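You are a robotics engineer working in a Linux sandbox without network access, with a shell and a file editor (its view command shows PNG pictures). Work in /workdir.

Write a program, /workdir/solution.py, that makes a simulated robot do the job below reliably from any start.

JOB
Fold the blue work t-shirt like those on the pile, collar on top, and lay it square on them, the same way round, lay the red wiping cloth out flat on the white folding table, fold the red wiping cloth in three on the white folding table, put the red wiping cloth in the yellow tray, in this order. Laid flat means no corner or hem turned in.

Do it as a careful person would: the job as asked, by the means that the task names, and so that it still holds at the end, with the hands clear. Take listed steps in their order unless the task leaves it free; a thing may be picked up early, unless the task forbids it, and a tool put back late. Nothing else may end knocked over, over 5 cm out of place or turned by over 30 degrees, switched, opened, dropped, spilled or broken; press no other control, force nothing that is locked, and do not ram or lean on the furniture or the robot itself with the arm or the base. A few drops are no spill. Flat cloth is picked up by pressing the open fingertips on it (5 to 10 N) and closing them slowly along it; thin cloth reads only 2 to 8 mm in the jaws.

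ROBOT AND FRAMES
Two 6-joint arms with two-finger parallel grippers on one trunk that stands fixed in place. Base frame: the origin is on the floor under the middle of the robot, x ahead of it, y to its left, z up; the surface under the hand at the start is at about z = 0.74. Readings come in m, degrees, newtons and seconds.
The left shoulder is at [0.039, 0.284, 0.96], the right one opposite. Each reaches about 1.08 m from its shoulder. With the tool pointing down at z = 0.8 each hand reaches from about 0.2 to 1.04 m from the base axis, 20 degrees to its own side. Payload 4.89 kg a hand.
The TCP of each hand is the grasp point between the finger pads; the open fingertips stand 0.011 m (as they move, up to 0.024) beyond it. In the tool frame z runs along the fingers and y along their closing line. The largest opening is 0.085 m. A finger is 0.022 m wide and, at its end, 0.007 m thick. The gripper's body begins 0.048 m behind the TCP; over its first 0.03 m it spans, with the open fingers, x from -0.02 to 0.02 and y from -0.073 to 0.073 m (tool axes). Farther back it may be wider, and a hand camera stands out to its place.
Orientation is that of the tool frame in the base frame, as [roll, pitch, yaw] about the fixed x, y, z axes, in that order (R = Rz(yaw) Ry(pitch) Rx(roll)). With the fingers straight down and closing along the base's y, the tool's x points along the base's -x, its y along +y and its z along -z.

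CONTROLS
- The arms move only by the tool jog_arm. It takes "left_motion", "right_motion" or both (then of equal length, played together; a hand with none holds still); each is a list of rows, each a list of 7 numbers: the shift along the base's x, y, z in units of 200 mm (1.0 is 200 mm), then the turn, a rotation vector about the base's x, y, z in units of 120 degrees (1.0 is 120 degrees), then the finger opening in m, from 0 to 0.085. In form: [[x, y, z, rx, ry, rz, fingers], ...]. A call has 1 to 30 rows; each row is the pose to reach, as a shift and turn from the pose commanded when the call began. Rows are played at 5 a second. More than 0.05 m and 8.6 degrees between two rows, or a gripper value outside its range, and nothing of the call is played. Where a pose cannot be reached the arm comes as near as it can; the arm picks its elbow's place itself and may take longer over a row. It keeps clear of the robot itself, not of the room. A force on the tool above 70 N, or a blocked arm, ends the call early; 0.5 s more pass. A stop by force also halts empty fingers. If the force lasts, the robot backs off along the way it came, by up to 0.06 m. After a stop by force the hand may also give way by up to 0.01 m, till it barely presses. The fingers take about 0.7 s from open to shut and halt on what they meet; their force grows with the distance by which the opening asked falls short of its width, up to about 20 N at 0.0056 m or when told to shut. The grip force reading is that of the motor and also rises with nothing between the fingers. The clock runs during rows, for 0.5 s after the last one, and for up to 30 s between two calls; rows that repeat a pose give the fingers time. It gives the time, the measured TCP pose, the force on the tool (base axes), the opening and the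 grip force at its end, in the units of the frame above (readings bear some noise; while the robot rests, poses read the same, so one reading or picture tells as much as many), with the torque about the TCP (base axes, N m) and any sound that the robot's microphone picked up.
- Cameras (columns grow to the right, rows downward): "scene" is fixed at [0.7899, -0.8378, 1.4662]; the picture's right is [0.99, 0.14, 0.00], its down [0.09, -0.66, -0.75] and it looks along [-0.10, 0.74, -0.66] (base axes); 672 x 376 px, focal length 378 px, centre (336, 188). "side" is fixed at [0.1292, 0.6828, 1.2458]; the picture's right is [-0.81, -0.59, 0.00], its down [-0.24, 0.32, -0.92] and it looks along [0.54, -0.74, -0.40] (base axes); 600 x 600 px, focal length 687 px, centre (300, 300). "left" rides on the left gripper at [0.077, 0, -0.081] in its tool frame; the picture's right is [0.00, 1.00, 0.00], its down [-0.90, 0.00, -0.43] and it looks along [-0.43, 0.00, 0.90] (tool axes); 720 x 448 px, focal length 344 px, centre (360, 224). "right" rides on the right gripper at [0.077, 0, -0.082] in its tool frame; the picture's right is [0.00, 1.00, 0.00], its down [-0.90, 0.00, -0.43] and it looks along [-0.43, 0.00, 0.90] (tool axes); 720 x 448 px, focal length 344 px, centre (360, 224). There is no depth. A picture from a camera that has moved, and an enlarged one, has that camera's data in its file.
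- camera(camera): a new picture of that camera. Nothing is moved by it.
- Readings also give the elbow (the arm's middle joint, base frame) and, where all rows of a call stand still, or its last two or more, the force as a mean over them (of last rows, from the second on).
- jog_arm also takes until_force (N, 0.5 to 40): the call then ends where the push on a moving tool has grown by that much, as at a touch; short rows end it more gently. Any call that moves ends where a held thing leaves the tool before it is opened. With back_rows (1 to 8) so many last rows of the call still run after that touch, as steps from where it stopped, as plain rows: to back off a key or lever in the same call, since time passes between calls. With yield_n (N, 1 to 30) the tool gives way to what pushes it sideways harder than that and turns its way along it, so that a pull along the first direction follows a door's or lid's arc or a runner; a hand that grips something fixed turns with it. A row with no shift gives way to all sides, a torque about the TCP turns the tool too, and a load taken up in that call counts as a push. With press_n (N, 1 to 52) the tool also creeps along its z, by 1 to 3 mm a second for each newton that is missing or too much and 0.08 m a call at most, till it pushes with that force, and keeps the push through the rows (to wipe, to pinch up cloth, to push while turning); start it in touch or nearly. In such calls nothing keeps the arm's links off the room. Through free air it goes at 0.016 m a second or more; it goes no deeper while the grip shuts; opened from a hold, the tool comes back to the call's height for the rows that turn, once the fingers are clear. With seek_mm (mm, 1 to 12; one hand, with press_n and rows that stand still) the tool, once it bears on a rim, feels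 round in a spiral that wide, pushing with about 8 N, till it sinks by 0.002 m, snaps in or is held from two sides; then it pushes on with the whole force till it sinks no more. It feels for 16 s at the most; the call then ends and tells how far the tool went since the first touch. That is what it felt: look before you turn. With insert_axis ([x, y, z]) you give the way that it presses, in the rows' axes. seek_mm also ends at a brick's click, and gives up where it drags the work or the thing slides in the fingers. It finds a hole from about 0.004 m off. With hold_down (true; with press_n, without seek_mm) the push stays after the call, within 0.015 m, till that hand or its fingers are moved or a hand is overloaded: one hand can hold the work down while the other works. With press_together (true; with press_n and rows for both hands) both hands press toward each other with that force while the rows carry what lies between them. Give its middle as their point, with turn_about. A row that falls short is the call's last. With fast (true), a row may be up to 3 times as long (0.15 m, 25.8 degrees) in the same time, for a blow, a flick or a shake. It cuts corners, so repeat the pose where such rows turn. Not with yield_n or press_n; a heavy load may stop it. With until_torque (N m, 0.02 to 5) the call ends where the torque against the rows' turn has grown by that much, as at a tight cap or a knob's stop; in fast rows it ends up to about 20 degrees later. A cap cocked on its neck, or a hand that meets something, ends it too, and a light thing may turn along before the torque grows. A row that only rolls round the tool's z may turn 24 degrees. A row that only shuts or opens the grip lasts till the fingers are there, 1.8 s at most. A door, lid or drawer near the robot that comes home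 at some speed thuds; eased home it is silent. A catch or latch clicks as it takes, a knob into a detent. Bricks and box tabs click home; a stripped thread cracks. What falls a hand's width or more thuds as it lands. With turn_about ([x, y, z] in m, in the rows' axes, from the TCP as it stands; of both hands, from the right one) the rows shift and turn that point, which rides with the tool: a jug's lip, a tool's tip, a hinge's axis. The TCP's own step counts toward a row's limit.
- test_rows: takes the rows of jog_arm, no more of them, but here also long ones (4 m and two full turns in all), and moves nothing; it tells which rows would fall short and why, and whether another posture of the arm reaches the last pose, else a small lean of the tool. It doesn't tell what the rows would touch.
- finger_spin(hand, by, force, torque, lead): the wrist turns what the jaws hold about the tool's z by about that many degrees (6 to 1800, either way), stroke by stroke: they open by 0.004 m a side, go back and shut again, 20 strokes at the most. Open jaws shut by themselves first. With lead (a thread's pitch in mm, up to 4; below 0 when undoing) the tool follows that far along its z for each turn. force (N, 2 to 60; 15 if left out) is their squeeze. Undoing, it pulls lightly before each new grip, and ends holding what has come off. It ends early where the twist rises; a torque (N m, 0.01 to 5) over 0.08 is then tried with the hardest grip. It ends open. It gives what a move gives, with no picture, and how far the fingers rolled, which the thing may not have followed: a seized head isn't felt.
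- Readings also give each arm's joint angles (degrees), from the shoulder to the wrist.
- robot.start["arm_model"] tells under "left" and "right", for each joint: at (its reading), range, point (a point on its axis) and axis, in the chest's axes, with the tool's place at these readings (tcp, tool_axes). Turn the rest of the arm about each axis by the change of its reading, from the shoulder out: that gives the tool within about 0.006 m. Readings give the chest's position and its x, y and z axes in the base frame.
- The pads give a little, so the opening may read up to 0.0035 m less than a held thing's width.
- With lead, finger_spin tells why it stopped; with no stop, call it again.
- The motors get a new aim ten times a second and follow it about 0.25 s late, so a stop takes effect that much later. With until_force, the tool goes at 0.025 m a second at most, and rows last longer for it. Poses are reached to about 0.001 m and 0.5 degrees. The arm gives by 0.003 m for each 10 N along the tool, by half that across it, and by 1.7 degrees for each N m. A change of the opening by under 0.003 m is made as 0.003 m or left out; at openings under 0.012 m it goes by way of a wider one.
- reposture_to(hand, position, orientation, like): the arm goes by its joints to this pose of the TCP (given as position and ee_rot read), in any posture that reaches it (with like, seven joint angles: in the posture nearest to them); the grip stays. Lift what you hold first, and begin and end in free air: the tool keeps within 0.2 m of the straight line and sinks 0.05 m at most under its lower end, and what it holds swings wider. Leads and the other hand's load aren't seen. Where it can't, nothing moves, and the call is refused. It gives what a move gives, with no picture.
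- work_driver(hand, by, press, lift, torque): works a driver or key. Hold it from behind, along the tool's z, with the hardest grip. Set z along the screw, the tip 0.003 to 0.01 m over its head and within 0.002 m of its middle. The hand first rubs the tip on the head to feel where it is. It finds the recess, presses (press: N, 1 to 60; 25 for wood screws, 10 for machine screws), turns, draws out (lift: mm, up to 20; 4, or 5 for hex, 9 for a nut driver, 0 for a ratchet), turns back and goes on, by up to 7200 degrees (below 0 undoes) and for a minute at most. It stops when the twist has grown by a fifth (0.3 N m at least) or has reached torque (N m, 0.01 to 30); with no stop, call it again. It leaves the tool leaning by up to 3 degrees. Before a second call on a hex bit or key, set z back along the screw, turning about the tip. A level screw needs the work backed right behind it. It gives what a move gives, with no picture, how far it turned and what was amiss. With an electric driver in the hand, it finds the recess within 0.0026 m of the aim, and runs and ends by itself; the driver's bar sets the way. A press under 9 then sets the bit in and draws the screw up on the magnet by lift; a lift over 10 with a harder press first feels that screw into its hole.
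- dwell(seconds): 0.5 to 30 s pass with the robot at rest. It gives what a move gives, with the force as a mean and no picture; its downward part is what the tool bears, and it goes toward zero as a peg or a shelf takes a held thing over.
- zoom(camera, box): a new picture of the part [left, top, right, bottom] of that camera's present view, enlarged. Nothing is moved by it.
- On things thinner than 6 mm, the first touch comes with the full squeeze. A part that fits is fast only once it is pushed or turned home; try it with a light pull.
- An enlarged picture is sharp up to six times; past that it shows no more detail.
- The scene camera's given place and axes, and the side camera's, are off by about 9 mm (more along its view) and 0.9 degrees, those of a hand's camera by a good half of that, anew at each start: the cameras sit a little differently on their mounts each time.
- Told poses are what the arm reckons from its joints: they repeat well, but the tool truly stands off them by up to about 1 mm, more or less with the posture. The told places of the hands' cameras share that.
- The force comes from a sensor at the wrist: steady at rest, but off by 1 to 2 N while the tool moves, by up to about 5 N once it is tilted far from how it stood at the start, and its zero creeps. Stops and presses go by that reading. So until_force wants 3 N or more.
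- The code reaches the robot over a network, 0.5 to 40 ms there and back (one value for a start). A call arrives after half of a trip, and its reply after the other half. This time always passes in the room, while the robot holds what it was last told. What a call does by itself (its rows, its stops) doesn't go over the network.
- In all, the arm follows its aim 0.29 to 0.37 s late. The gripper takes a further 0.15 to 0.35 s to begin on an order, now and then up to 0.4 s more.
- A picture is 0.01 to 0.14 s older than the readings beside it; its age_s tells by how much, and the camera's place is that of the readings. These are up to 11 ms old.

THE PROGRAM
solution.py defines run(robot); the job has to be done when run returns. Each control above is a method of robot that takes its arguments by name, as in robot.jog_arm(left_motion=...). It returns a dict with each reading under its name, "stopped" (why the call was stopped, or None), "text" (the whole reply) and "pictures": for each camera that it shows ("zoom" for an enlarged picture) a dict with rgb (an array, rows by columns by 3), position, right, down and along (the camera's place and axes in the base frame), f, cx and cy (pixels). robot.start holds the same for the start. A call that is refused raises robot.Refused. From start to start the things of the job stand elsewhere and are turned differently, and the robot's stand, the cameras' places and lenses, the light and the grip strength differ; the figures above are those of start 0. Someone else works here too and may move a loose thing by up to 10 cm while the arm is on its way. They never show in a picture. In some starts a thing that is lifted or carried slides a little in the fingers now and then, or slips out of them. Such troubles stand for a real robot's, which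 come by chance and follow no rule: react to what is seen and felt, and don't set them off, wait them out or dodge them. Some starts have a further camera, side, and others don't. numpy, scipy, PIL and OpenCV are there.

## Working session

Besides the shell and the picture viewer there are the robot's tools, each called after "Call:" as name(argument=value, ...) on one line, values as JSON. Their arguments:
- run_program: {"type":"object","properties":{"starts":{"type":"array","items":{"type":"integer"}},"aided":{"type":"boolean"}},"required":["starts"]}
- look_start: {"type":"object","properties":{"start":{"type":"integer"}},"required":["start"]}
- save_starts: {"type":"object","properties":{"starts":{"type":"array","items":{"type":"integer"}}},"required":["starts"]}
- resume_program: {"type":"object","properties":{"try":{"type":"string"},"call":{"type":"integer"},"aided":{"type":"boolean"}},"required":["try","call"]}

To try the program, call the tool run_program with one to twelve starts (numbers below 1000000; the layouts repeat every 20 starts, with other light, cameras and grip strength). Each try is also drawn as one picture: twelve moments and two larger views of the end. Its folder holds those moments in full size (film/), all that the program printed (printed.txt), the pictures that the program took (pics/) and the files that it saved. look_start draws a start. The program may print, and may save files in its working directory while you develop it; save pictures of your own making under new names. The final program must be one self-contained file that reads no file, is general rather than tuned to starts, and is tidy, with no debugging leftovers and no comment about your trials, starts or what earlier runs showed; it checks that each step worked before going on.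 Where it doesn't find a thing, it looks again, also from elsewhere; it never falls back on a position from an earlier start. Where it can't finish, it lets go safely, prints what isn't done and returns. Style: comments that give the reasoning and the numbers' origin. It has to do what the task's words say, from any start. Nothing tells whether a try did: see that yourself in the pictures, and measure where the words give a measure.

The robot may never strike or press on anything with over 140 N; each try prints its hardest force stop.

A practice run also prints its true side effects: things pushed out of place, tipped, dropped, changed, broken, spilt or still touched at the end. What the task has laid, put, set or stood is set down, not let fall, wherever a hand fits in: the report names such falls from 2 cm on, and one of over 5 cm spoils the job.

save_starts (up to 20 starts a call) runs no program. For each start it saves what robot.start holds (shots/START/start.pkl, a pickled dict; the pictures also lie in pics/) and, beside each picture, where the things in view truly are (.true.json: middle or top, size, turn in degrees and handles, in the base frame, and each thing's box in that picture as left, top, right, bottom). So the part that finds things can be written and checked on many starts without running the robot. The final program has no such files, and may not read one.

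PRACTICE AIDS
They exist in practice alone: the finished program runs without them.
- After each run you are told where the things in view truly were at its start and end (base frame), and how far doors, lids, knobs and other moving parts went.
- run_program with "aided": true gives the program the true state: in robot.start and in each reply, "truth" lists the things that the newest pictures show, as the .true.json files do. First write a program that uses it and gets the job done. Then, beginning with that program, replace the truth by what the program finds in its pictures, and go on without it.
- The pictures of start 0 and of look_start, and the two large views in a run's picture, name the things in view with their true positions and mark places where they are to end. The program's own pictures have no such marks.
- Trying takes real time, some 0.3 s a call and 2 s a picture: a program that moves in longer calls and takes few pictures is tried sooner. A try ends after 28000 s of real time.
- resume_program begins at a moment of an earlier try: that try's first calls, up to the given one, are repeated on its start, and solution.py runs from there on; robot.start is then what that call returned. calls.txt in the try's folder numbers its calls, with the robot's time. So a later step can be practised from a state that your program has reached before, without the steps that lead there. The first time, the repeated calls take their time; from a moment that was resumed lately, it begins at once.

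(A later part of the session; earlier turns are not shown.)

View /workdir/dev/m.png

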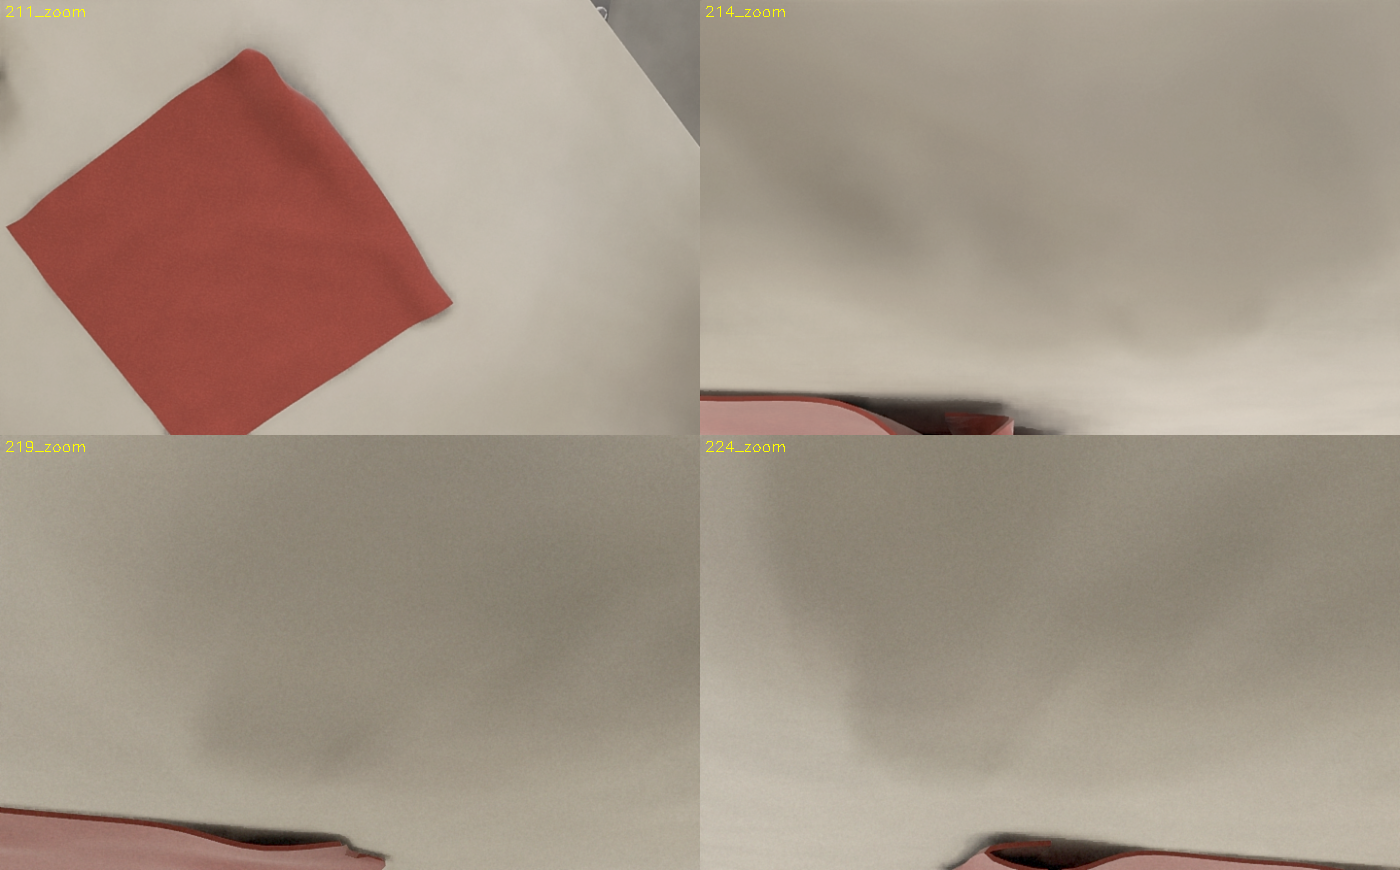

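```bash
cd /workdir; wc -l dev/src/*.py; cat dev/src/a_motion.py
```

```text
  218 dev/src/a_motion.py
  236 dev/src/b_sight.py
  245 dev/src/c_shirt.py
  278 dev/src/d_cloth.py
  150 dev/src/e_tray.py
   30 dev/src/f_run.py
   56 dev/src/z_dev.py
 1213 total
from collections import namedtuple
from contextlib import suppress
from itertools import combinations, takewhile

import cv2
import numpy as np
from scipy import ndimage
from scipy.optimize import least_squares
from scipy.spatial.transform import Rotation

HANDS = ("left", "right")
SIDES = {"left": 1, "right": -1}
TABLE = 0.74        # height of the table top, from the robot's description
OPEN = 0.085        # the largest finger opening
SHOULDERS = {"left": np.array([0.06, 0.42]), "right": np.array([0.06, -0.42])}   # the arms' upright axes
UP = np.array([0.0, 0.0, 1.0])

STEPS = FOLD_SHIRT, LAY_FLAT, FOLD_CLOTH, INTO_TRAY = (
    "fold the t-shirt and lay it square on the pile", "lay the wiping cloth out flat",
    "fold the wiping cloth in three", "put the wiping cloth in the tray")


class Unfinished(Exception):
    """A step of the job can't be done."""


class Interrupted(Exception):
    """A move ended early: by force, out of reach, or because the cloth left the fingers."""


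# ---------------------------------------------------------------------------- geometry

def heading(degrees):
    return np.array([np.cos(np.radians(degrees)), np.sin(np.radians(degrees))])


def bearing(vector):
    return np.degrees(np.arctan2(vector[1], vector[0]))


def wrapped(degrees):
    return (degrees + 180) % 360 - 180


def at(xy, height):
    """The point that lies `height` above the table at xy."""
    return np.array([xy[0], xy[1], TABLE + height])


class Frame:
    """Level axes laid on a thing: u runs along `yaw`, v to the left of it."""

    def __init__(self, origin, yaw):
        self.origin, self.yaw = np.array(origin[:2], float), yaw
        self.u, self.v = heading(yaw), heading(yaw + 90)

    def place(self, u, v):
        return self.origin + u * self.u + v * self.v

    def local(self, points):
        return (points - self.origin) @ self.u, (points - self.origin) @ self.v


def tool(yaw=0.0, lean=0.0, roll=0.0):
    """Fingers down, closing across the heading `yaw`, the hand camera behind them.

    `lean` swings the fingertips along that heading, `roll` to its left.
    """
    return Rotation.from_euler("ZXY", [yaw, roll, 180 - lean], degrees=True)


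def wrist_yaw(hand, turn):
    """The tool's heading, counted from the middle of what the last joint allows over the table."""
    _, _, sine, cosine = (turn * tool().inv()).as_quat()
    return wrapped(2 * bearing((cosine, sine)) + 25 * SIDES[hand])


def swing_between(hand, start, goal):
    """The rotation vector from one turn to another: the long way round where the last joint would run out."""
    swing = (goal * start.inv()).as_rotvec(degrees=True)
    if abs(wrist_yaw(hand, goal) - wrist_yaw(hand, start)) > 180:
        swing *= 1 - 360 / np.linalg.norm(swing)
    return swing


# ---------------------------------------------------------------------------- moving

TIP = 0.0245        # the shut fingertips stand this far beyond the TCP
ROW_STEP = 0.045    # with the TCP's swing about the tips, under the 0.05 m that a row may take
ROW_TURN = 8.3      # under the 8.6 degrees that a row may take

# A hand's pose by the place of its shut fingertips. None keeps what the hand has.
Pose = namedtuple("Pose", "tip turn gap", defaults=(None, None, None))


def touching(point, turn, gap):
    """The pose in which the lowest edge of fingers opened by `gap` is at `point`."""
    # The fingers swing on links: wide open they end 0.011 m beyond the TCP.
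    shorter = TIP - np.interp(gap, [0, 0.02, 0.05, 0.07, OPEN], [TIP, 0.0238, 0.0205, 0.016, 0.011])
    across, _, along = turn.as_matrix().T
    # A leaning finger, 0.022 m wide, meets the table with a corner.
    return Pose(point + shorter * along + 0.011 * abs(across[2]) * UP, turn, gap)


def from_above(grip):
    """The way down to just over a grip."""
    return [grip._replace(tip=grip.tip - 0.15 * grip.turn.apply(UP)), grip._replace(tip=grip.tip + 0.03 * UP)]


class Arms:
    """Both arms, moved through lists of poses in the base frame."""

    def __init__(self, robot):
        self.robot = robot
        self.reading = robot.start
        self.asked = {hand: 0.0 if robot.start[hand + "_gripper_force"] > 10 else min(self.gap(hand), OPEN)
                      for hand in HANDS}

    def turn(self, hand):
        return Rotation.from_euler("xyz", self.reading[hand + "_ee_rot"], degrees=True)

    def tip(self, hand):
        return self.reading[hand + "_position"] + TIP * self.turn(hand).apply(UP)

    def gap(self, hand):
        return self.reading[hand + "_finger_gap"]

    def pose(self, hand):
        return Pose(self.tip(hand), self.turn(hand), self.asked[hand])

    def _rows(self, ways, step):
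        """Cuts the hands' ways into rows; the hands pass their n-th poses together."""
        now = {hand: self.pose(hand) for hand in ways}
        rows = {hand: [now[hand]] for hand in ways}
        for poses in zip(*ways.values()):
            goal = {hand: Pose(*(old if new is None else new for old, new in zip(now[hand], pose)))
                    for hand, pose in zip(ways, poses)}
            swing = {hand: swing_between(hand, now[hand].turn, goal[hand].turn) for hand in ways}
            count = max(max(np.linalg.norm(goal[hand].tip - now[hand].tip) / step,
                            np.linalg.norm(swing[hand]) / ROW_TURN, 1) for hand in ways)
            for hand in ways:
                a, b = now[hand], goal[hand]
                rows[hand] += [Pose(a.tip + k * (b.tip - a.tip),
                                    Rotation.from_rotvec(k * swing[hand], degrees=True) * a.turn,
                                    a.gap + k * (b.gap - a.gap))
                               for k in np.linspace(0, 1, int(np.ceil(count)) + 1)[1:]]
            now = goal
        return rows

    @staticmethod
    def _encode(start, pose):
        shift = pose.tip - start.tip - TIP * (pose.turn.apply(UP) - start.turn.apply(UP))
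        swing = (pose.turn * start.turn.inv()).as_rotvec(degrees=True)
        return [*map(float, shift / 0.2), *map(float, swing / 120), float(np.clip(pose.gap, 0, OPEN))]

    def move(self, step=ROW_STEP, feel=None, **ways):
        """Moves the named hands, each to a pose or through a list of poses.

        `feel` holds jog_arm's force options; such a move may end anywhere on its way.
        Any other move that doesn't arrive raises Interrupted.
        """
        ways = {hand: way if isinstance(way, list) else [way] for hand, way in ways.items()}
        longest = max(map(len, ways.values()))
        rows = self._rows({hand: way + [Pose()] * (longest - len(way)) for hand, way in ways.items()}, step)
        while len(next(iter(rows.values()))) > 1:
            # A call takes 30 rows, and its turns are told from its start, so they stay under half a circle.
            count = min(len(list(takewhile(lambda pose: (pose.turn * poses[0].turn.inv()).magnitude() < 2.9, poses[:31])))
                        for poses in rows.values())
            part = {hand: poses[:count] for hand, poses in rows.items()}
            rows = {hand: poses[count - 1:] for hand, poses in rows.items()}
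            motions = {hand + "_motion": [self._encode(poses[0], pose) for pose in poses[1:]]
                       for hand, poses in part.items()}
            self.reading = self.robot.jog_arm(**motions, **(feel or {}))
            self.asked.update({hand: poses[-1].gap for hand, poses in part.items()})
            trace(self, part, feel)  # DEV
            stopped = self.reading["stopped"]
            if stopped and "left the tool" in stopped and all(self.asked[hand] > 0 for hand in part):
                # Cloth that only lay against open fingers has come away from them: go on from here.
                passed = np.argmin(np.sum([[np.linalg.norm(self.tip(hand) - pose.tip) for pose in poses[1:]]
                                           for hand, poses in part.items()], axis=0))
                return self.move(step, feel, **{hand: part[hand][1 + passed:] + rows[hand][1:] for hand in part})
            if stopped and feel and "left the tool" not in stopped:
                return
            if stopped:
                raise Interrupted(stopped)
            if not feel and any(np.linalg.norm(self.tip(hand) - poses[-1].tip) > 0.02 for hand, poses in part.items()):
                raise Interrupted("a pose was out of reach")

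    def follow(self, *stations, **options):
        """Moves both hands through stations, each of which gives a pose for either hand."""
        self.move(**{hand: [poses[hand] for poses in stations] for hand in HANDS}, **options)

    def holds(self, hand):
        """Empty fingers read under 1 mm; pinched cloth reads 2 to 8 mm."""
        return self.asked[hand] == 0 and self.gap(hand) > 0.0012

    def pinch(self, **poses):
        """From `poses` just over flat cloth: presses the open fingertips on it and shuts them slowly."""
        self.move(step=0.025, **poses)
        closing = {hand: [Pose(gap=pose.gap * share) for share in (1, 0.5, 0)]
                   for hand, pose in poses.items()}
        self.move(feel=dict(press_n=7, insert_axis=[0, 0, -1]), **closing)   # the middle of 5 to 10 N
        return all(self.holds(hand) for hand in poses)

    def pinch_from_above(self, **poses):
        """Comes down along the fingers and pinches; raises Interrupted if a hand stays empty."""
        self.move(**{hand: from_above(pose) for hand, pose in poses.items()})
        if not self.pinch(**poses):
            raise Interrupted("a pinch stayed empty")

    def let_go(self):
        """Sets down what the hands hold, wherever they are, and raises them clear."""
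        holding = [hand for hand in HANDS if self.holds(hand)]
        if holding:
            self.move(feel=dict(until_force=6), **{hand: Pose(at(self.tip(hand), 0.015)) for hand in holding})
        self.move(feel=dict(until_force=40), **{hand: [Pose(gap=max(self.asked[hand], 0.04))] * 4 for hand in HANDS})
        self.move(feel=dict(until_force=40), **{hand: Pose(self.tip(hand) + np.r_[0.04 * heading(bearing(
            SHOULDERS[hand] - self.tip(hand)[:2])), max(0, TABLE + 0.12 - self.tip(hand)[2])]) for hand in HANDS})
```

```bash
cd /workdir; cat dev/src/b_sight.py
```

```text
# ---------------------------------------------------------------------------- seeing

# Pictures are projected on a map of level cells that covers all that the arms can reach.
CELL = 0.002
MAP_X, MAP_Y = np.meshgrid(np.arange(0.1, 1.2, CELL), np.arange(-0.85, 0.95, CELL), indexing="ij")
MAP = np.dstack([MAP_X, MAP_Y])
CAMERA = np.array([0.077, 0.0, -0.081 - TIP])   # a hand camera's place from the fingertips, tool axes

Box = namedtuple("Box", "frame length width")   # a rectangle about its middle; length runs along u


def disc(radius):
    size = 2 * int(round(radius / CELL)) + 1
    return cv2.getStructuringElement(cv2.MORPH_ELLIPSE, (size, size))


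def grown(mask, by):
    return cv2.dilate(mask.astype(np.uint8), disc(by)) > 0


def opened(mask, radius):
    """The mask without its parts that are narrower than twice the radius."""
    return cv2.morphologyEx(mask.astype(np.uint8), cv2.MORPH_OPEN, disc(radius)) > 0


def area(mask):
    return np.count_nonzero(mask) * CELL ** 2


def patches(mask, least):
    """The mask's connected parts of at least the area `least`, the largest first."""
    labels, _ = ndimage.label(mask)
    sizes = np.bincount(labels.ravel())[1:] * CELL ** 2
    return [labels == k + 1 for k in np.argsort(-sizes) if sizes[k] >= least]


def cell_of(points):
    """Row and column on the map of points on the table."""
    cells = np.round((np.asarray(points)[..., :2] - MAP[0, 0]) / CELL).astype(int)
    return np.clip(cells[..., 0], 0, MAP.shape[0] - 1), np.clip(cells[..., 1], 0, MAP.shape[1] - 1)


class View:
    """One picture of a hand camera, sorted into colours."""

    def __init__(self, hand, picture):
        self.hand, self.picture = hand, picture
        image = cv2.GaussianBlur(picture["rgb"].astype(np.float32), (0, 0), 0.8) + 6   # 6: quiets dark grain
        light = image.mean(axis=2)
        pale = image.max(axis=2) < 1.45 * image.min(axis=2)
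        # The white table is the brightest pale thing in view. Colour ratios against it don't depend
        # on exposure, cast or shade; each limit lies about halfway between the thing and the table.
        white = np.median(image[pale & (light >= np.percentile(light[pale], 75))], axis=0)
        red, green, blue = np.log(image / white).transpose(2, 0, 1)
        self.light = light / white.mean()
        self.colour = {"blue": blue - red > 0.22,
                       "red": (red - green > 0.33) & (green - blue < 0.4 * (red - green)),
                       "yellow": (green - blue > 0.65) & (red - green < 0.35)}
        # The hand's own fingers are dark and rise from the picture's lower edge, by a third of it.
        fingers = (self.light < 0.6) & ~np.any(list(self.colour.values()), axis=0)
        fingers[:int(0.6 * len(fingers))] = False
        fingers = cv2.morphologyEx(fingers.astype(np.uint8), cv2.MORPH_OPEN, np.ones((9, 9), np.uint8))
        self.clear = cv2.dilate(fingers, np.ones((15, 15), np.uint8)) == 0

    def camera(self, error):
        """The camera's true place and axes, given the error (shift, turn) of its mount."""
        axes = np.array([self.picture[name] for name in ("right", "down", "along")])
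        return self.picture["position"] + error[:3] @ axes, Rotation.from_rotvec(error[3:]).as_matrix() @ axes

    def pixels(self, points, error):
        place, axes = self.camera(error)
        seen = (points - place) @ axes.T
        centre = np.array([self.picture["cx"], self.picture["cy"]]) - 0.5
        return centre + self.picture["f"] * seen[..., :2] / np.maximum(seen[..., 2:], 1e-3)

    def points(self, pixels, height, error):
        place, axes = self.camera(error)
        centre = np.array([self.picture["cx"], self.picture["cy"]]) - 0.5
        rays = np.c_[(pixels - centre) / self.picture["f"], np.ones(len(pixels))] @ axes
        return place + rays * (TABLE + height - place[2]) / np.minimum(rays[:, 2:], -1e-3)


class Eyes:
    """Takes pictures with the hand cameras and lays them on the map."""

    def __init__(self, arms):
        self.arms = arms
        self.error = {hand: np.zeros(6) for hand in HANDS}

    @staticmethod
    def viewpoint(xy, height, yaw, lean=-10):
        """The pose with the camera `height` over xy.

        The camera looks 25 degrees ahead of the fingers and the part of its picture that they leave
        free is centred 15 degrees back, so at a lean of -10 that part lies right below it.
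        """
        turn = tool(yaw, lean)
        return Pose(at(xy, height) - turn.apply(CAMERA), turn, OPEN)

    @classmethod
    def toward(cls, hand, xy, height):
        """A viewpoint on xy from the hand's own side: above it, or as near to that as the arm easily gets."""
        way = xy - SHOULDERS[hand]
        back = max(0, np.linalg.norm(way) - 0.61)
        return cls.viewpoint(xy - back * heading(bearing(way)), height, bearing(way),
                             np.degrees(np.arctan2(back, height)) - 14)

    def shoot(self, hand):
        reply = self.arms.robot.camera(camera=hand)
        tell(reply)  # DEV
        return View(hand, reply["pictures"][hand])

    def look(self, **poses):
        # The repeated pose lets the arm settle: a picture is older than the readings beside it.
        self.arms.move(**{hand: [pose, pose] for hand, pose in poses.items()})
        return [self.shoot(hand) for hand in poses]

    def project(self, view, images, height):
        """The images, which belong to the view, as they lie on the map at this height; 0 outside it."""
        cells = np.dstack([MAP, np.full(MAP.shape[:2], TABLE + height)])
        pixels = view.pixels(cells, self.error[view.hand]).astype(np.float32)
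        return [cv2.remap(image.astype(np.float32), pixels, None, cv2.INTER_LINEAR) for image in images]

    def chart(self, views, colour, height):
        """Where most of the views that see a cell show this colour, and which cells any of them sees."""
        votes, seen = sum(np.array(self.project(view, [view.colour[colour] & view.clear, view.clear], height))
                          for view in views)
        return (votes > seen / 2) & (seen > 0.5), seen > 0.5

    def find(self, colour, near, height, name):
        """The largest patch of a colour, seen whole by the right hand's camera, and that view.

        It looks at `near` first, then closer at a patch that is cut off, else over the rest of the table.
        """
        elsewhere = [np.array(xy) for xy in ((0.55, -0.3), (0.85, -0.35), (0.8, 0.05), (0.5, 0.1), (0.55, -0.55))]
        for _ in range(8):
            view, = self.look(right=self.toward("right", near, 0.54))
            mask, seen = self.chart([view], colour, height)
            # Leads, labels and the prints on the shirts are thinner or smaller than this.
            bodies = patches(opened(ndimage.binary_fill_holes(mask), 0.01), 0.008)
            if bodies:
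                patch = next(part for part in patches(ndimage.binary_fill_holes(mask), 0) if part[bodies[0]].any())
                middle = MAP[patch].mean(axis=0)
                if seen[grown(patch, 0.006)].all() or np.linalg.norm(middle - near) < 0.03:
                    return patch, view
                near = middle
            elif elsewhere:
                near = elsewhere.pop(0)
        raise Unfinished(name + " can't be seen")

    def calibrate(self, views, flat):
        """Finds the mounts' errors that make the views agree on the blue outlines inside `flat`."""
        fields, outlines = [], []
        for view in views:
            blue = view.colour["blue"]
            field = ndimage.distance_transform_edt(blue) - ndimage.distance_transform_edt(~blue)
            fields.append(ndimage.gaussian_filter(field - 0.5 * np.sign(field), 1))
            inner = ndimage.binary_erosion(view.clear, iterations=6)
            pixels = np.argwhere((field == 1) & inner)[::6, ::-1].astype(float)
            outlines.append(pixels[flat[cell_of(view.points(pixels, 0.002, np.zeros(6)))]])

        def sample(image, pixels):
            return ndimage.map_coordinates(image, pixels.T[::-1], order=1)

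        def carried(i, j, pixels, errors):
            error = dict(zip(HANDS, errors.reshape(2, 6)))
            return views[j].pixels(views[i].points(pixels, 0.002, error[views[i].hand]), error[views[j].hand])

        def misfit(errors, pairs):
            gaps = [sample(fields[j], carried(i, j, pixels, errors)) - sample(fields[i], pixels)
                    for i, j, pixels in pairs]
            # The mounts are said to be off by about 5 mm and 0.5 degrees.
            return np.concatenate(gaps + [errors / np.tile([0.005] * 3 + [0.009] * 3, 2)])

        errors = np.zeros(12)
        for leeway in (20, 5):   # pixels: first what the given mounts allow, then only close matches
            pairs = []
            for i, j in np.argwhere(~np.eye(len(views), dtype=bool)):
                there = carried(i, j, outlines[i], errors)
                inner = ndimage.binary_erosion(views[j].clear, iterations=leeway)
                match = (sample(inner.astype(float), there) > 0.99) & (abs(sample(fields[j], there)) < leeway)
                pairs.append((i, j, outlines[i][match]))
            errors = least_squares(misfit, errors, args=(pairs,), loss="soft_l1", f_scale=leeway / 8,
                                   x_scale=0.005, max_nfev=20).x
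        self.error = dict(zip(HANDS, errors.reshape(2, 6)))


def fit_box(mask, yaw=0.0, spread=20):
    """The smallest rectangle round the mask that is turned by at most `spread` from `yaw`."""
    points = MAP[mask & ~ndimage.binary_erosion(mask)]
    boxes = []
    for angle in yaw + np.arange(-spread, spread + 0.1, 0.25):
        frame = Frame((0, 0), angle)
        (u0, u1), (v0, v1) = (np.percentile(along, [2, 98]) for along in frame.local(points))
        boxes.append(Box(Frame(frame.place((u0 + u1) / 2, (v0 + v1) / 2), angle), u1 - u0 + CELL, v1 - v0 + CELL))
    return min(boxes, key=lambda box: box.length * box.width)


def garments(eyes, views, height):
    """The blue garments on the map with their prints filled in, and the middles of their yellow prints."""
    blue, _ = eyes.chart(views, "blue", height)
    yellow, _ = eyes.chart(views, "yellow", height)
    whole = opened(ndimage.binary_fill_holes(blue), 0.004)
    prints = [MAP[patch].mean(axis=0) for patch in patches(ndimage.binary_fill_holes(yellow & whole), 0.001)]
    return whole, prints


def mirrored(mask, frame):
    """The mask mirrored about the frame's u axis."""
    u, v = frame.local(MAP)
    return mask[cell_of(frame.origin + u[..., None] * frame.u - v[..., None] * frame.v)]


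def find_flat_shirt(eyes, views):
    """The spread shirt's footprint and a frame on its middle line, with u toward the collar.

    The pile may touch the shirt, so the shirt is taken as what is symmetric about its own print.
    """
    whole, prints = garments(eyes, views, 0.002)
    depth = ndimage.distance_transform_edt(whole) * CELL
    # A print on the pile is at most half the pile's width from its edge, the spread shirt's much more.
    prints = [middle for middle in prints if depth[cell_of(middle)] > 0.17]
    if not prints:
        return None
    middle = max(prints, key=lambda point: depth[cell_of(point)])
    points = MAP[whole][::17]

    def symmetry(frame):
        u, v = frame.local(points)
        return whole[cell_of(frame.origin + np.outer(u, frame.u) - np.outer(v, frame.v))].sum()

    frame = max((Frame(middle, yaw) for yaw in np.arange(-45, 45, 0.25)), key=symmetry)
    shirt = patches(opened(whole & grown(mirrored(whole, frame), 0.006), 0.01), 0.2)
    return (shirt[0], frame) if shirt else None
```

```bash
cd /workdir; cat dev/src/c_shirt.py
```

```text
# ---------------------------------------------------------------------------- the shirt

FRINGE = 0.003      # a colour's outline falls about a pixel and half a cell inside the true edge
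PILE_RIM = 0.03     # height of the pile's outline; seen from above, 1 cm of error is 2 % in size
# Both hands can serve a pile that is this far ahead and no farther left: the right arm reaches over
# its far edge, and at its near edge the left hand stays clear of its own shoulder.
PILE_X, PILE_Y = 0.515, 0.38
RIGHT_REST = Pose(np.array([0.38, -0.28, TABLE + 0.25]), tool(), OPEN)


def survey(eyes):
    """Six views of the table, three from each camera, turned so that the mounts' errors show."""
    views = []
    for yaw, left, right in ((0, (0.48, 0.30), (0.48, -0.25)),
                             (80, (0.62, 0.45), (0.62, -0.08)),
                             (155, (0.74, 0.22), (0.72, -0.28))):
        views += eyes.look(left=eyes.viewpoint(left, 0.56, -yaw, -15), right=eyes.viewpoint(right, 0.56, yaw, -15))
    eyes.arms.move(left=eyes.viewpoint((0.6, 0.4), 0.56, -90), right=eyes.viewpoint((0.5, -0.25), 0.45, 60))
    return views


def find_pile(eyes, views, shirt=None):
    """The pile's rectangle; `shirt` is a footprint to leave out."""
    whole, prints = garments(eyes, views, PILE_RIM)
    if shirt is not None:
        whole &= ~shirt
    for patch in patches(opened(whole, 0.015), 0.05):
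        box = fit_box(patch)
        if box.length < 0.5 and any(patch[cell_of(middle)] for middle in prints):
            return Box(box.frame, box.length + 2 * FRINGE, box.width + 2 * FRINGE)
    return None


def look_at_pile(eyes, near, shirt=None):
    for aside in (0, 0.05):
        views = eyes.look(left=eyes.viewpoint(near + [0, aside], 0.6, -90, -13))
        pile = find_pile(eyes, views, shirt)
        if pile:
            note('pile', pile.frame.origin, pile.frame.yaw, pile.length, pile.width)  # DEV
            return pile
    raise Unfinished("the pile can't be seen")


class Outline:
    """A shirt that lies along the frame's u axis, measured from its footprint."""

    def __init__(self, mask, frame):
        self.mask, self.frame = mask, frame
        self.u, self.v = frame.local(MAP[mask])
        self.hem = np.percentile(self.u, 0.5) - FRINGE
        self.top = self.u.max()

    def edge(self, side, u):
        """v of the left (side 1) or right (side -1) edge at u."""
        return side * (np.max(side * self.v[abs(self.u - u) < 0.01]) + FRINGE)

    def ends(self, v):
        """u of the hem and of the shoulder on the lengthwise line at v."""
        line = self.u[abs(self.v - v) < 0.006]
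        return line.min() - FRINGE, line.max() + FRINGE


def look_at_shirt(eyes, shirt, pile):
    """The shirt as it lies now; the frame's middle line runs through its print."""
    middle = shirt.frame.place((shirt.hem + shirt.top) / 2, 0.03)
    views = eyes.look(left=eyes.viewpoint(middle, 0.56, -90, -13), right=RIGHT_REST)[:1]
    whole, prints = garments(eyes, views, 0.004)
    u, v = pile.frame.local(MAP)
    whole &= (abs(u) > pile.length / 2 + 0.015) | (abs(v) > pile.width / 2 + 0.015)
    mask = patches(opened(whole, 0.006), 0.1)[0]
    middle = [point for point in prints if mask[cell_of(point)]][0]
    now = Outline(mask, Frame(middle, shirt.frame.yaw))
    note('shirt', middle, 'hem', now.hem, 'top', now.top, 'edges', np.array([[now.edge(s, now.hem + k) for k in (0.03, 0.15, 0.3, 0.45, 0.55, 0.62)] for s in (-1, 1)]), say=True)  # DEV
    return now


def tuck_side(arms, shirt, side, near_v, far_v, draw=0.0):
    """Folds one side under, along the line from near_v at the hem to far_v at the shoulder.

    Both ends of the line are pinched, raised inward at 45 degrees till the flap hangs free, and
    brought back the same way: the flap is laid down first and the body on it, so the print stays on
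    top and the shirt never has to be turned over. Then the shirt is drawn outward by `draw`.
    """
    frame = shirt.frame
    near = at(frame.place(shirt.ends(near_v)[0] + 0.03, near_v), 0.005)
    far = at(frame.place(shirt.ends(far_v)[1] - 0.04, far_v), 0.005)
    along, outward = np.r_[frame.u, 0], side * np.r_[frame.v, 0]

    # The hands lean apart along the line and roll apart across it, so that the arms pass each other.
    def far_turn(roll):
        return tool(frame.yaw, 30, roll)

    def near_turn(roll):
        return tool(frame.yaw, -30, roll)

    def station(far_in, far_up, far_roll, near_in, near_up, near_roll):
        a, b = far - far_in * outward + far_up * UP, near - near_in * outward + near_up * UP
        across = (a - b) - ((a - b) @ along) * along
        spare = np.sqrt((np.linalg.norm(far - near) + 0.004) ** 2 - across @ across) - (a - b) @ along
        return Pose(a + spare / 2 * along, far_turn(far_roll)), Pose(b - spare / 2 * along, near_turn(near_roll))

    left, right = touching(far, far_turn(0), 0.05), touching(near, near_turn(0), 0.05)
    arms.move(left=[left._replace(tip=far + [-0.15, 0.05, 0.3]), Pose(), left._replace(tip=left.tip + 0.03 * UP)],
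              right=[right._replace(tip=near + [0, -0.08, 0.06]), right._replace(tip=right.tip + 0.02 * UP), Pose()])
    if not arms.pinch(left=left, right=right):
        raise Interrupted("the pinch is empty")
    far[2], near[2] = arms.tip("left")[2], arms.tip("right")[2]
    # The flap is 0.23 m wide at the sleeve and 0.11 m at the hem.
    way = [station(0.02, 0.04, -10, 0.015, 0.03, 20),
           station(0.08, 0.10, -25, 0.06, 0.07, 45),
           station(0.21, 0.23, -30, 0.14, 0.15, 45),
           station(0.08, 0.10, -30, 0.07, 0.075, 45 if side < 0 else 25)]
    last_rolls = (-10, 25) if side < 0 else (-25, 0)
    way.append(station(0.02, 0.02, last_rolls[0], 0.02, 0.02, last_rolls[1]))
    # Leaning forward, the far hand reaches 1.02 m from its shoulder's axis.
    while draw > 0 and np.linalg.norm((far + (draw - 0.02) * outward)[:2] - SHOULDERS["left"]) > 1.02:
        draw -= 0.005
    if draw > 0.005:
        way.append(station(0.02 - draw, 0.02, last_rolls[0], 0.02 - draw, 0.02, last_rolls[1]))
    arms.move(step=0.04, left=[pair[0] for pair in way], right=[pair[1] for pair in way])
    far, near = arms.tip("left"), arms.tip("right")
    loose = [Pose(gap=0.035)] * 2
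    arms.move(left=loose + [Pose(far + 0.02 * outward - 0.04 * along + 0.08 * UP), Pose(far + [-0.1, 0.03, 0.2])],
              right=loose + [Pose(near + 0.01 * outward + 0.035 * UP), Pose(near + [0, -0.15, 0.1])])


def draw_pile(arms, eyes, pile, goal, shirt):
    """Slides the pile to `goal` with the open fingertips pressed on it. Returns it and its height."""
    height = None
    for _ in range(4):
        shift = goal - pile.frame.origin
        if height and abs(shift[0]) < 0.02 and -0.015 < shift[1] < 0.03:
            break
        over = touching(at(pile.frame.origin + 0.1 * shift, (height or 0.05) + 0.012), tool(-90), OPEN)
        arms.move(left=[over._replace(tip=over.tip + 0.06 * UP), over])
        arms.move(feel=dict(until_force=5), left=Pose(over.tip - 0.05 * UP))
        # Pressed with 12 N the pile holds to the fingertips better than to the table.
        arms.move(feel=dict(press_n=12), left=[Pose()] * 3)
        height = arms.tip("left")[2] - touching(at(goal, 0), tool(-90), OPEN).tip[2] + 0.002
        note('height', height)  # DEV
        arms.move(step=0.02, feel=dict(press_n=12), left=[Pose(arms.tip("left") + np.r_[shift, 0]), Pose()])
        arms.move(left=Pose(arms.tip("left") + 0.04 * UP))
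        pile = look_at_pile(eyes, goal, grown(shirt.mask, 0.004))
    return pile, height


def lay_on_pile(arms, strip, pile, height):
    """Lifts the strip by its middle, so that it hangs doubled, and lays it on the pile toward the robot."""
    frame = strip.frame
    fold = strip.top - pile.length - 0.002
    middle = (strip.edge(1, fold) + strip.edge(-1, fold)) / 2
    spread = 0.056
    grips = {"left": touching(at(frame.place(fold, middle + spread), 0.009), tool(frame.yaw - 90, 15), 0.06),
             "right": touching(at(frame.place(fold, middle - spread), 0.009), tool(frame.yaw + 90, 30), 0.06)}
    arms.move(**{hand: [pose._replace(tip=pose.tip + 0.12 * UP), pose._replace(tip=pose.tip + 0.03 * UP)]
                 for hand, pose in grips.items()})
    if not arms.pinch(**grips):
        raise Interrupted("the pinch is empty")
    sides = {hand: frame.local(arms.tip(hand)[:2])[1] - middle for hand in HANDS}

    def station(base, u, v, up, roll):
        # The right hand points forward as it rises: only so does its arm reach that far.
        return (Pose(at(base.place(u, v + sides["left"] + 0.002), up), tool(base.yaw - 90, 15)),
                Pose(at(base.place(u, v + sides["right"] - 0.002), up), tool(base.yaw + 90, 30 + roll / 6, -roll)))

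    far = pile.length / 2 + 0.012
    ahead = min(0.2, 0.76 - frame.place(fold, 0)[0])
    way = [station(frame, fold + 0.01, middle, 0.04, 0),
           station(frame, fold + ahead, middle, 0.37, 45),
           station(frame, fold + ahead, middle, height + pile.length + 0.02, 55),
           station(pile.frame, far, 0, height + pile.length + 0.02, 68)]
    arms.move(step=0.04, left=[pair[0] for pair in way], right=[pair[1] for pair in way])
    arms.robot.camera(camera='side') if 'side' in arms.robot.start['pictures'] else 0  # DEV
    way = [station(pile.frame, far, 0, height + pile.length - 0.005, 68),
           station(pile.frame, far - 0.04, 0, height + pile.length - 0.055, 60),
           station(pile.frame, far - 0.2, 0, height + pile.length - 0.2, 27),
           station(pile.frame, -pile.length / 2 + 0.022, 0, height + 0.022, 0)]
    arms.move(step=0.04, left=[pair[0] for pair in way], right=[pair[1] for pair in way])
    back = np.r_[-0.015 * pile.frame.u, 0.08]
    arms.move(**{hand: [Pose(gap=0.035)] * 2 + [Pose(arms.tip(hand) + 0.005 * UP), Pose(arms.tip(hand) + back)]
                 for hand in HANDS})
    arms.move(right=RIGHT_REST, left=Pose(arms.tip("left") + [0.1, 0, 0.1]))


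def push_pile(arms, pile, yaw, distance):
    """Pushes the pile along the heading `yaw` with the open fingertips against its foot."""
    ahead = heading(yaw)
    reach = abs(ahead @ pile.frame.u) * pile.length / 2 + abs(ahead @ pile.frame.v) * pile.width / 2
    # Leaning 15 degrees, the fingers touch only the bottom shirt, and the camera stands over the pile.
    turn = tool(yaw % 360 - 180, -15)
    start = touching(at(pile.frame.origin - (reach + 0.045) * ahead, 0.005), turn, OPEN)
    end = start.tip + np.r_[(distance + 0.045 - 0.011) * ahead, 0]   # 0.011: half a finger's width
    arms.move(left=[start._replace(tip=start.tip + 0.12 * UP), start])
    arms.move(step=0.02, left=Pose(end))
    arms.move(left=[Pose(end - np.r_[0.025 * ahead, 0]), Pose(end + np.r_[-0.04 * ahead, 0.12])])


def return_pile(arms, eyes, pile, stack, home):
    """Pushes the pile back to the frame `home`; `stack` is its outline with the new shirt on it."""
    for _ in range(3):
        start = pile.frame.origin
        for yaw in (home.yaw + 180, home.yaw + 90):
            distance = (home.origin - pile.frame.origin) @ heading(yaw)
            if distance > 0.015:
                push_pile(arms, pile, yaw, distance)
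                pile = pile._replace(frame=Frame(pile.frame.origin + distance * heading(yaw), home.yaw))
        before, stack = stack, look_at_pile(eyes, pile.frame.origin)
        pile = pile._replace(frame=Frame(start + stack.frame.origin - before.frame.origin, home.yaw))
        if np.linalg.norm(pile.frame.origin - home.origin) < 0.025:
            break
    return pile


def fold_shirt(arms, eyes, views):
    mask, frame = find_flat_shirt(eyes, views)
    others = opened(garments(eyes, views, 0.002)[0] & ~grown(mask, 0.01), 0.02)
    eyes.calibrate(views, grown(mask, 0.03) & ~grown(others, 0.04))
    shirt = Outline(*find_flat_shirt(eyes, views))
    pile = find_pile(eyes, views, shirt.mask)
    pile = look_at_pile(eyes, pile.frame.origin, grown(shirt.mask, 0.004))
    note('shirt', shirt.frame.origin, shirt.frame.yaw, shirt.hem, shirt.top, 'pile', pile.frame.origin, pile.frame.yaw, pile.length, pile.width, say=True)  # DEV
    half = pile.width / 2 - 0.001
    table = shirt.frame
    draw = np.clip(shirt.frame.origin[1] + 2 * half + 0.05 - PILE_Y, 0.03, 0.12)
    tuck_side(arms, shirt, -1, -half + 0.008, -half + 0.002, draw)
    shirt = look_at_shirt(eyes, shirt, pile)
    tuck_side(arms, shirt, 1, half - 0.002, half - 0.002, 0.025)
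    shirt = look_at_shirt(eyes, shirt, pile)
    pile = look_at_pile(eyes, pile.frame.origin, grown(shirt.mask, 0.004))
    home = pile.frame
    beside = MAP[shirt.mask]
    beside = beside[abs(beside[:, 0] - PILE_X) < pile.length / 2, 1].max() + half + 0.02
    goal = np.array([max(PILE_X, home.origin[0]), beside])
    pile, height = draw_pile(arms, eyes, pile, goal, shirt)
    lay_on_pile(arms, shirt, pile, height)
    note('before', pile.frame.origin, pile.frame.yaw, pile.length, pile.width, say=True)  # DEV
    stack = look_at_pile(eyes, pile.frame.origin)
    note('after', stack.frame.origin, stack.frame.yaw, stack.length, stack.width, say=True)  # DEV
    eyes.look(right=Pose(at(pile.frame.origin + [-0.02, -0.33], 0.11), tool(90, 45), OPEN))  # DEV
    arms.move(right=RIGHT_REST)  # DEV
    pile = return_pile(arms, eyes, pile, stack, home)
    note('home', home.origin, home.yaw, 'now', pile.frame.origin, pile.frame.yaw, say=True)  # DEV
    return table
```

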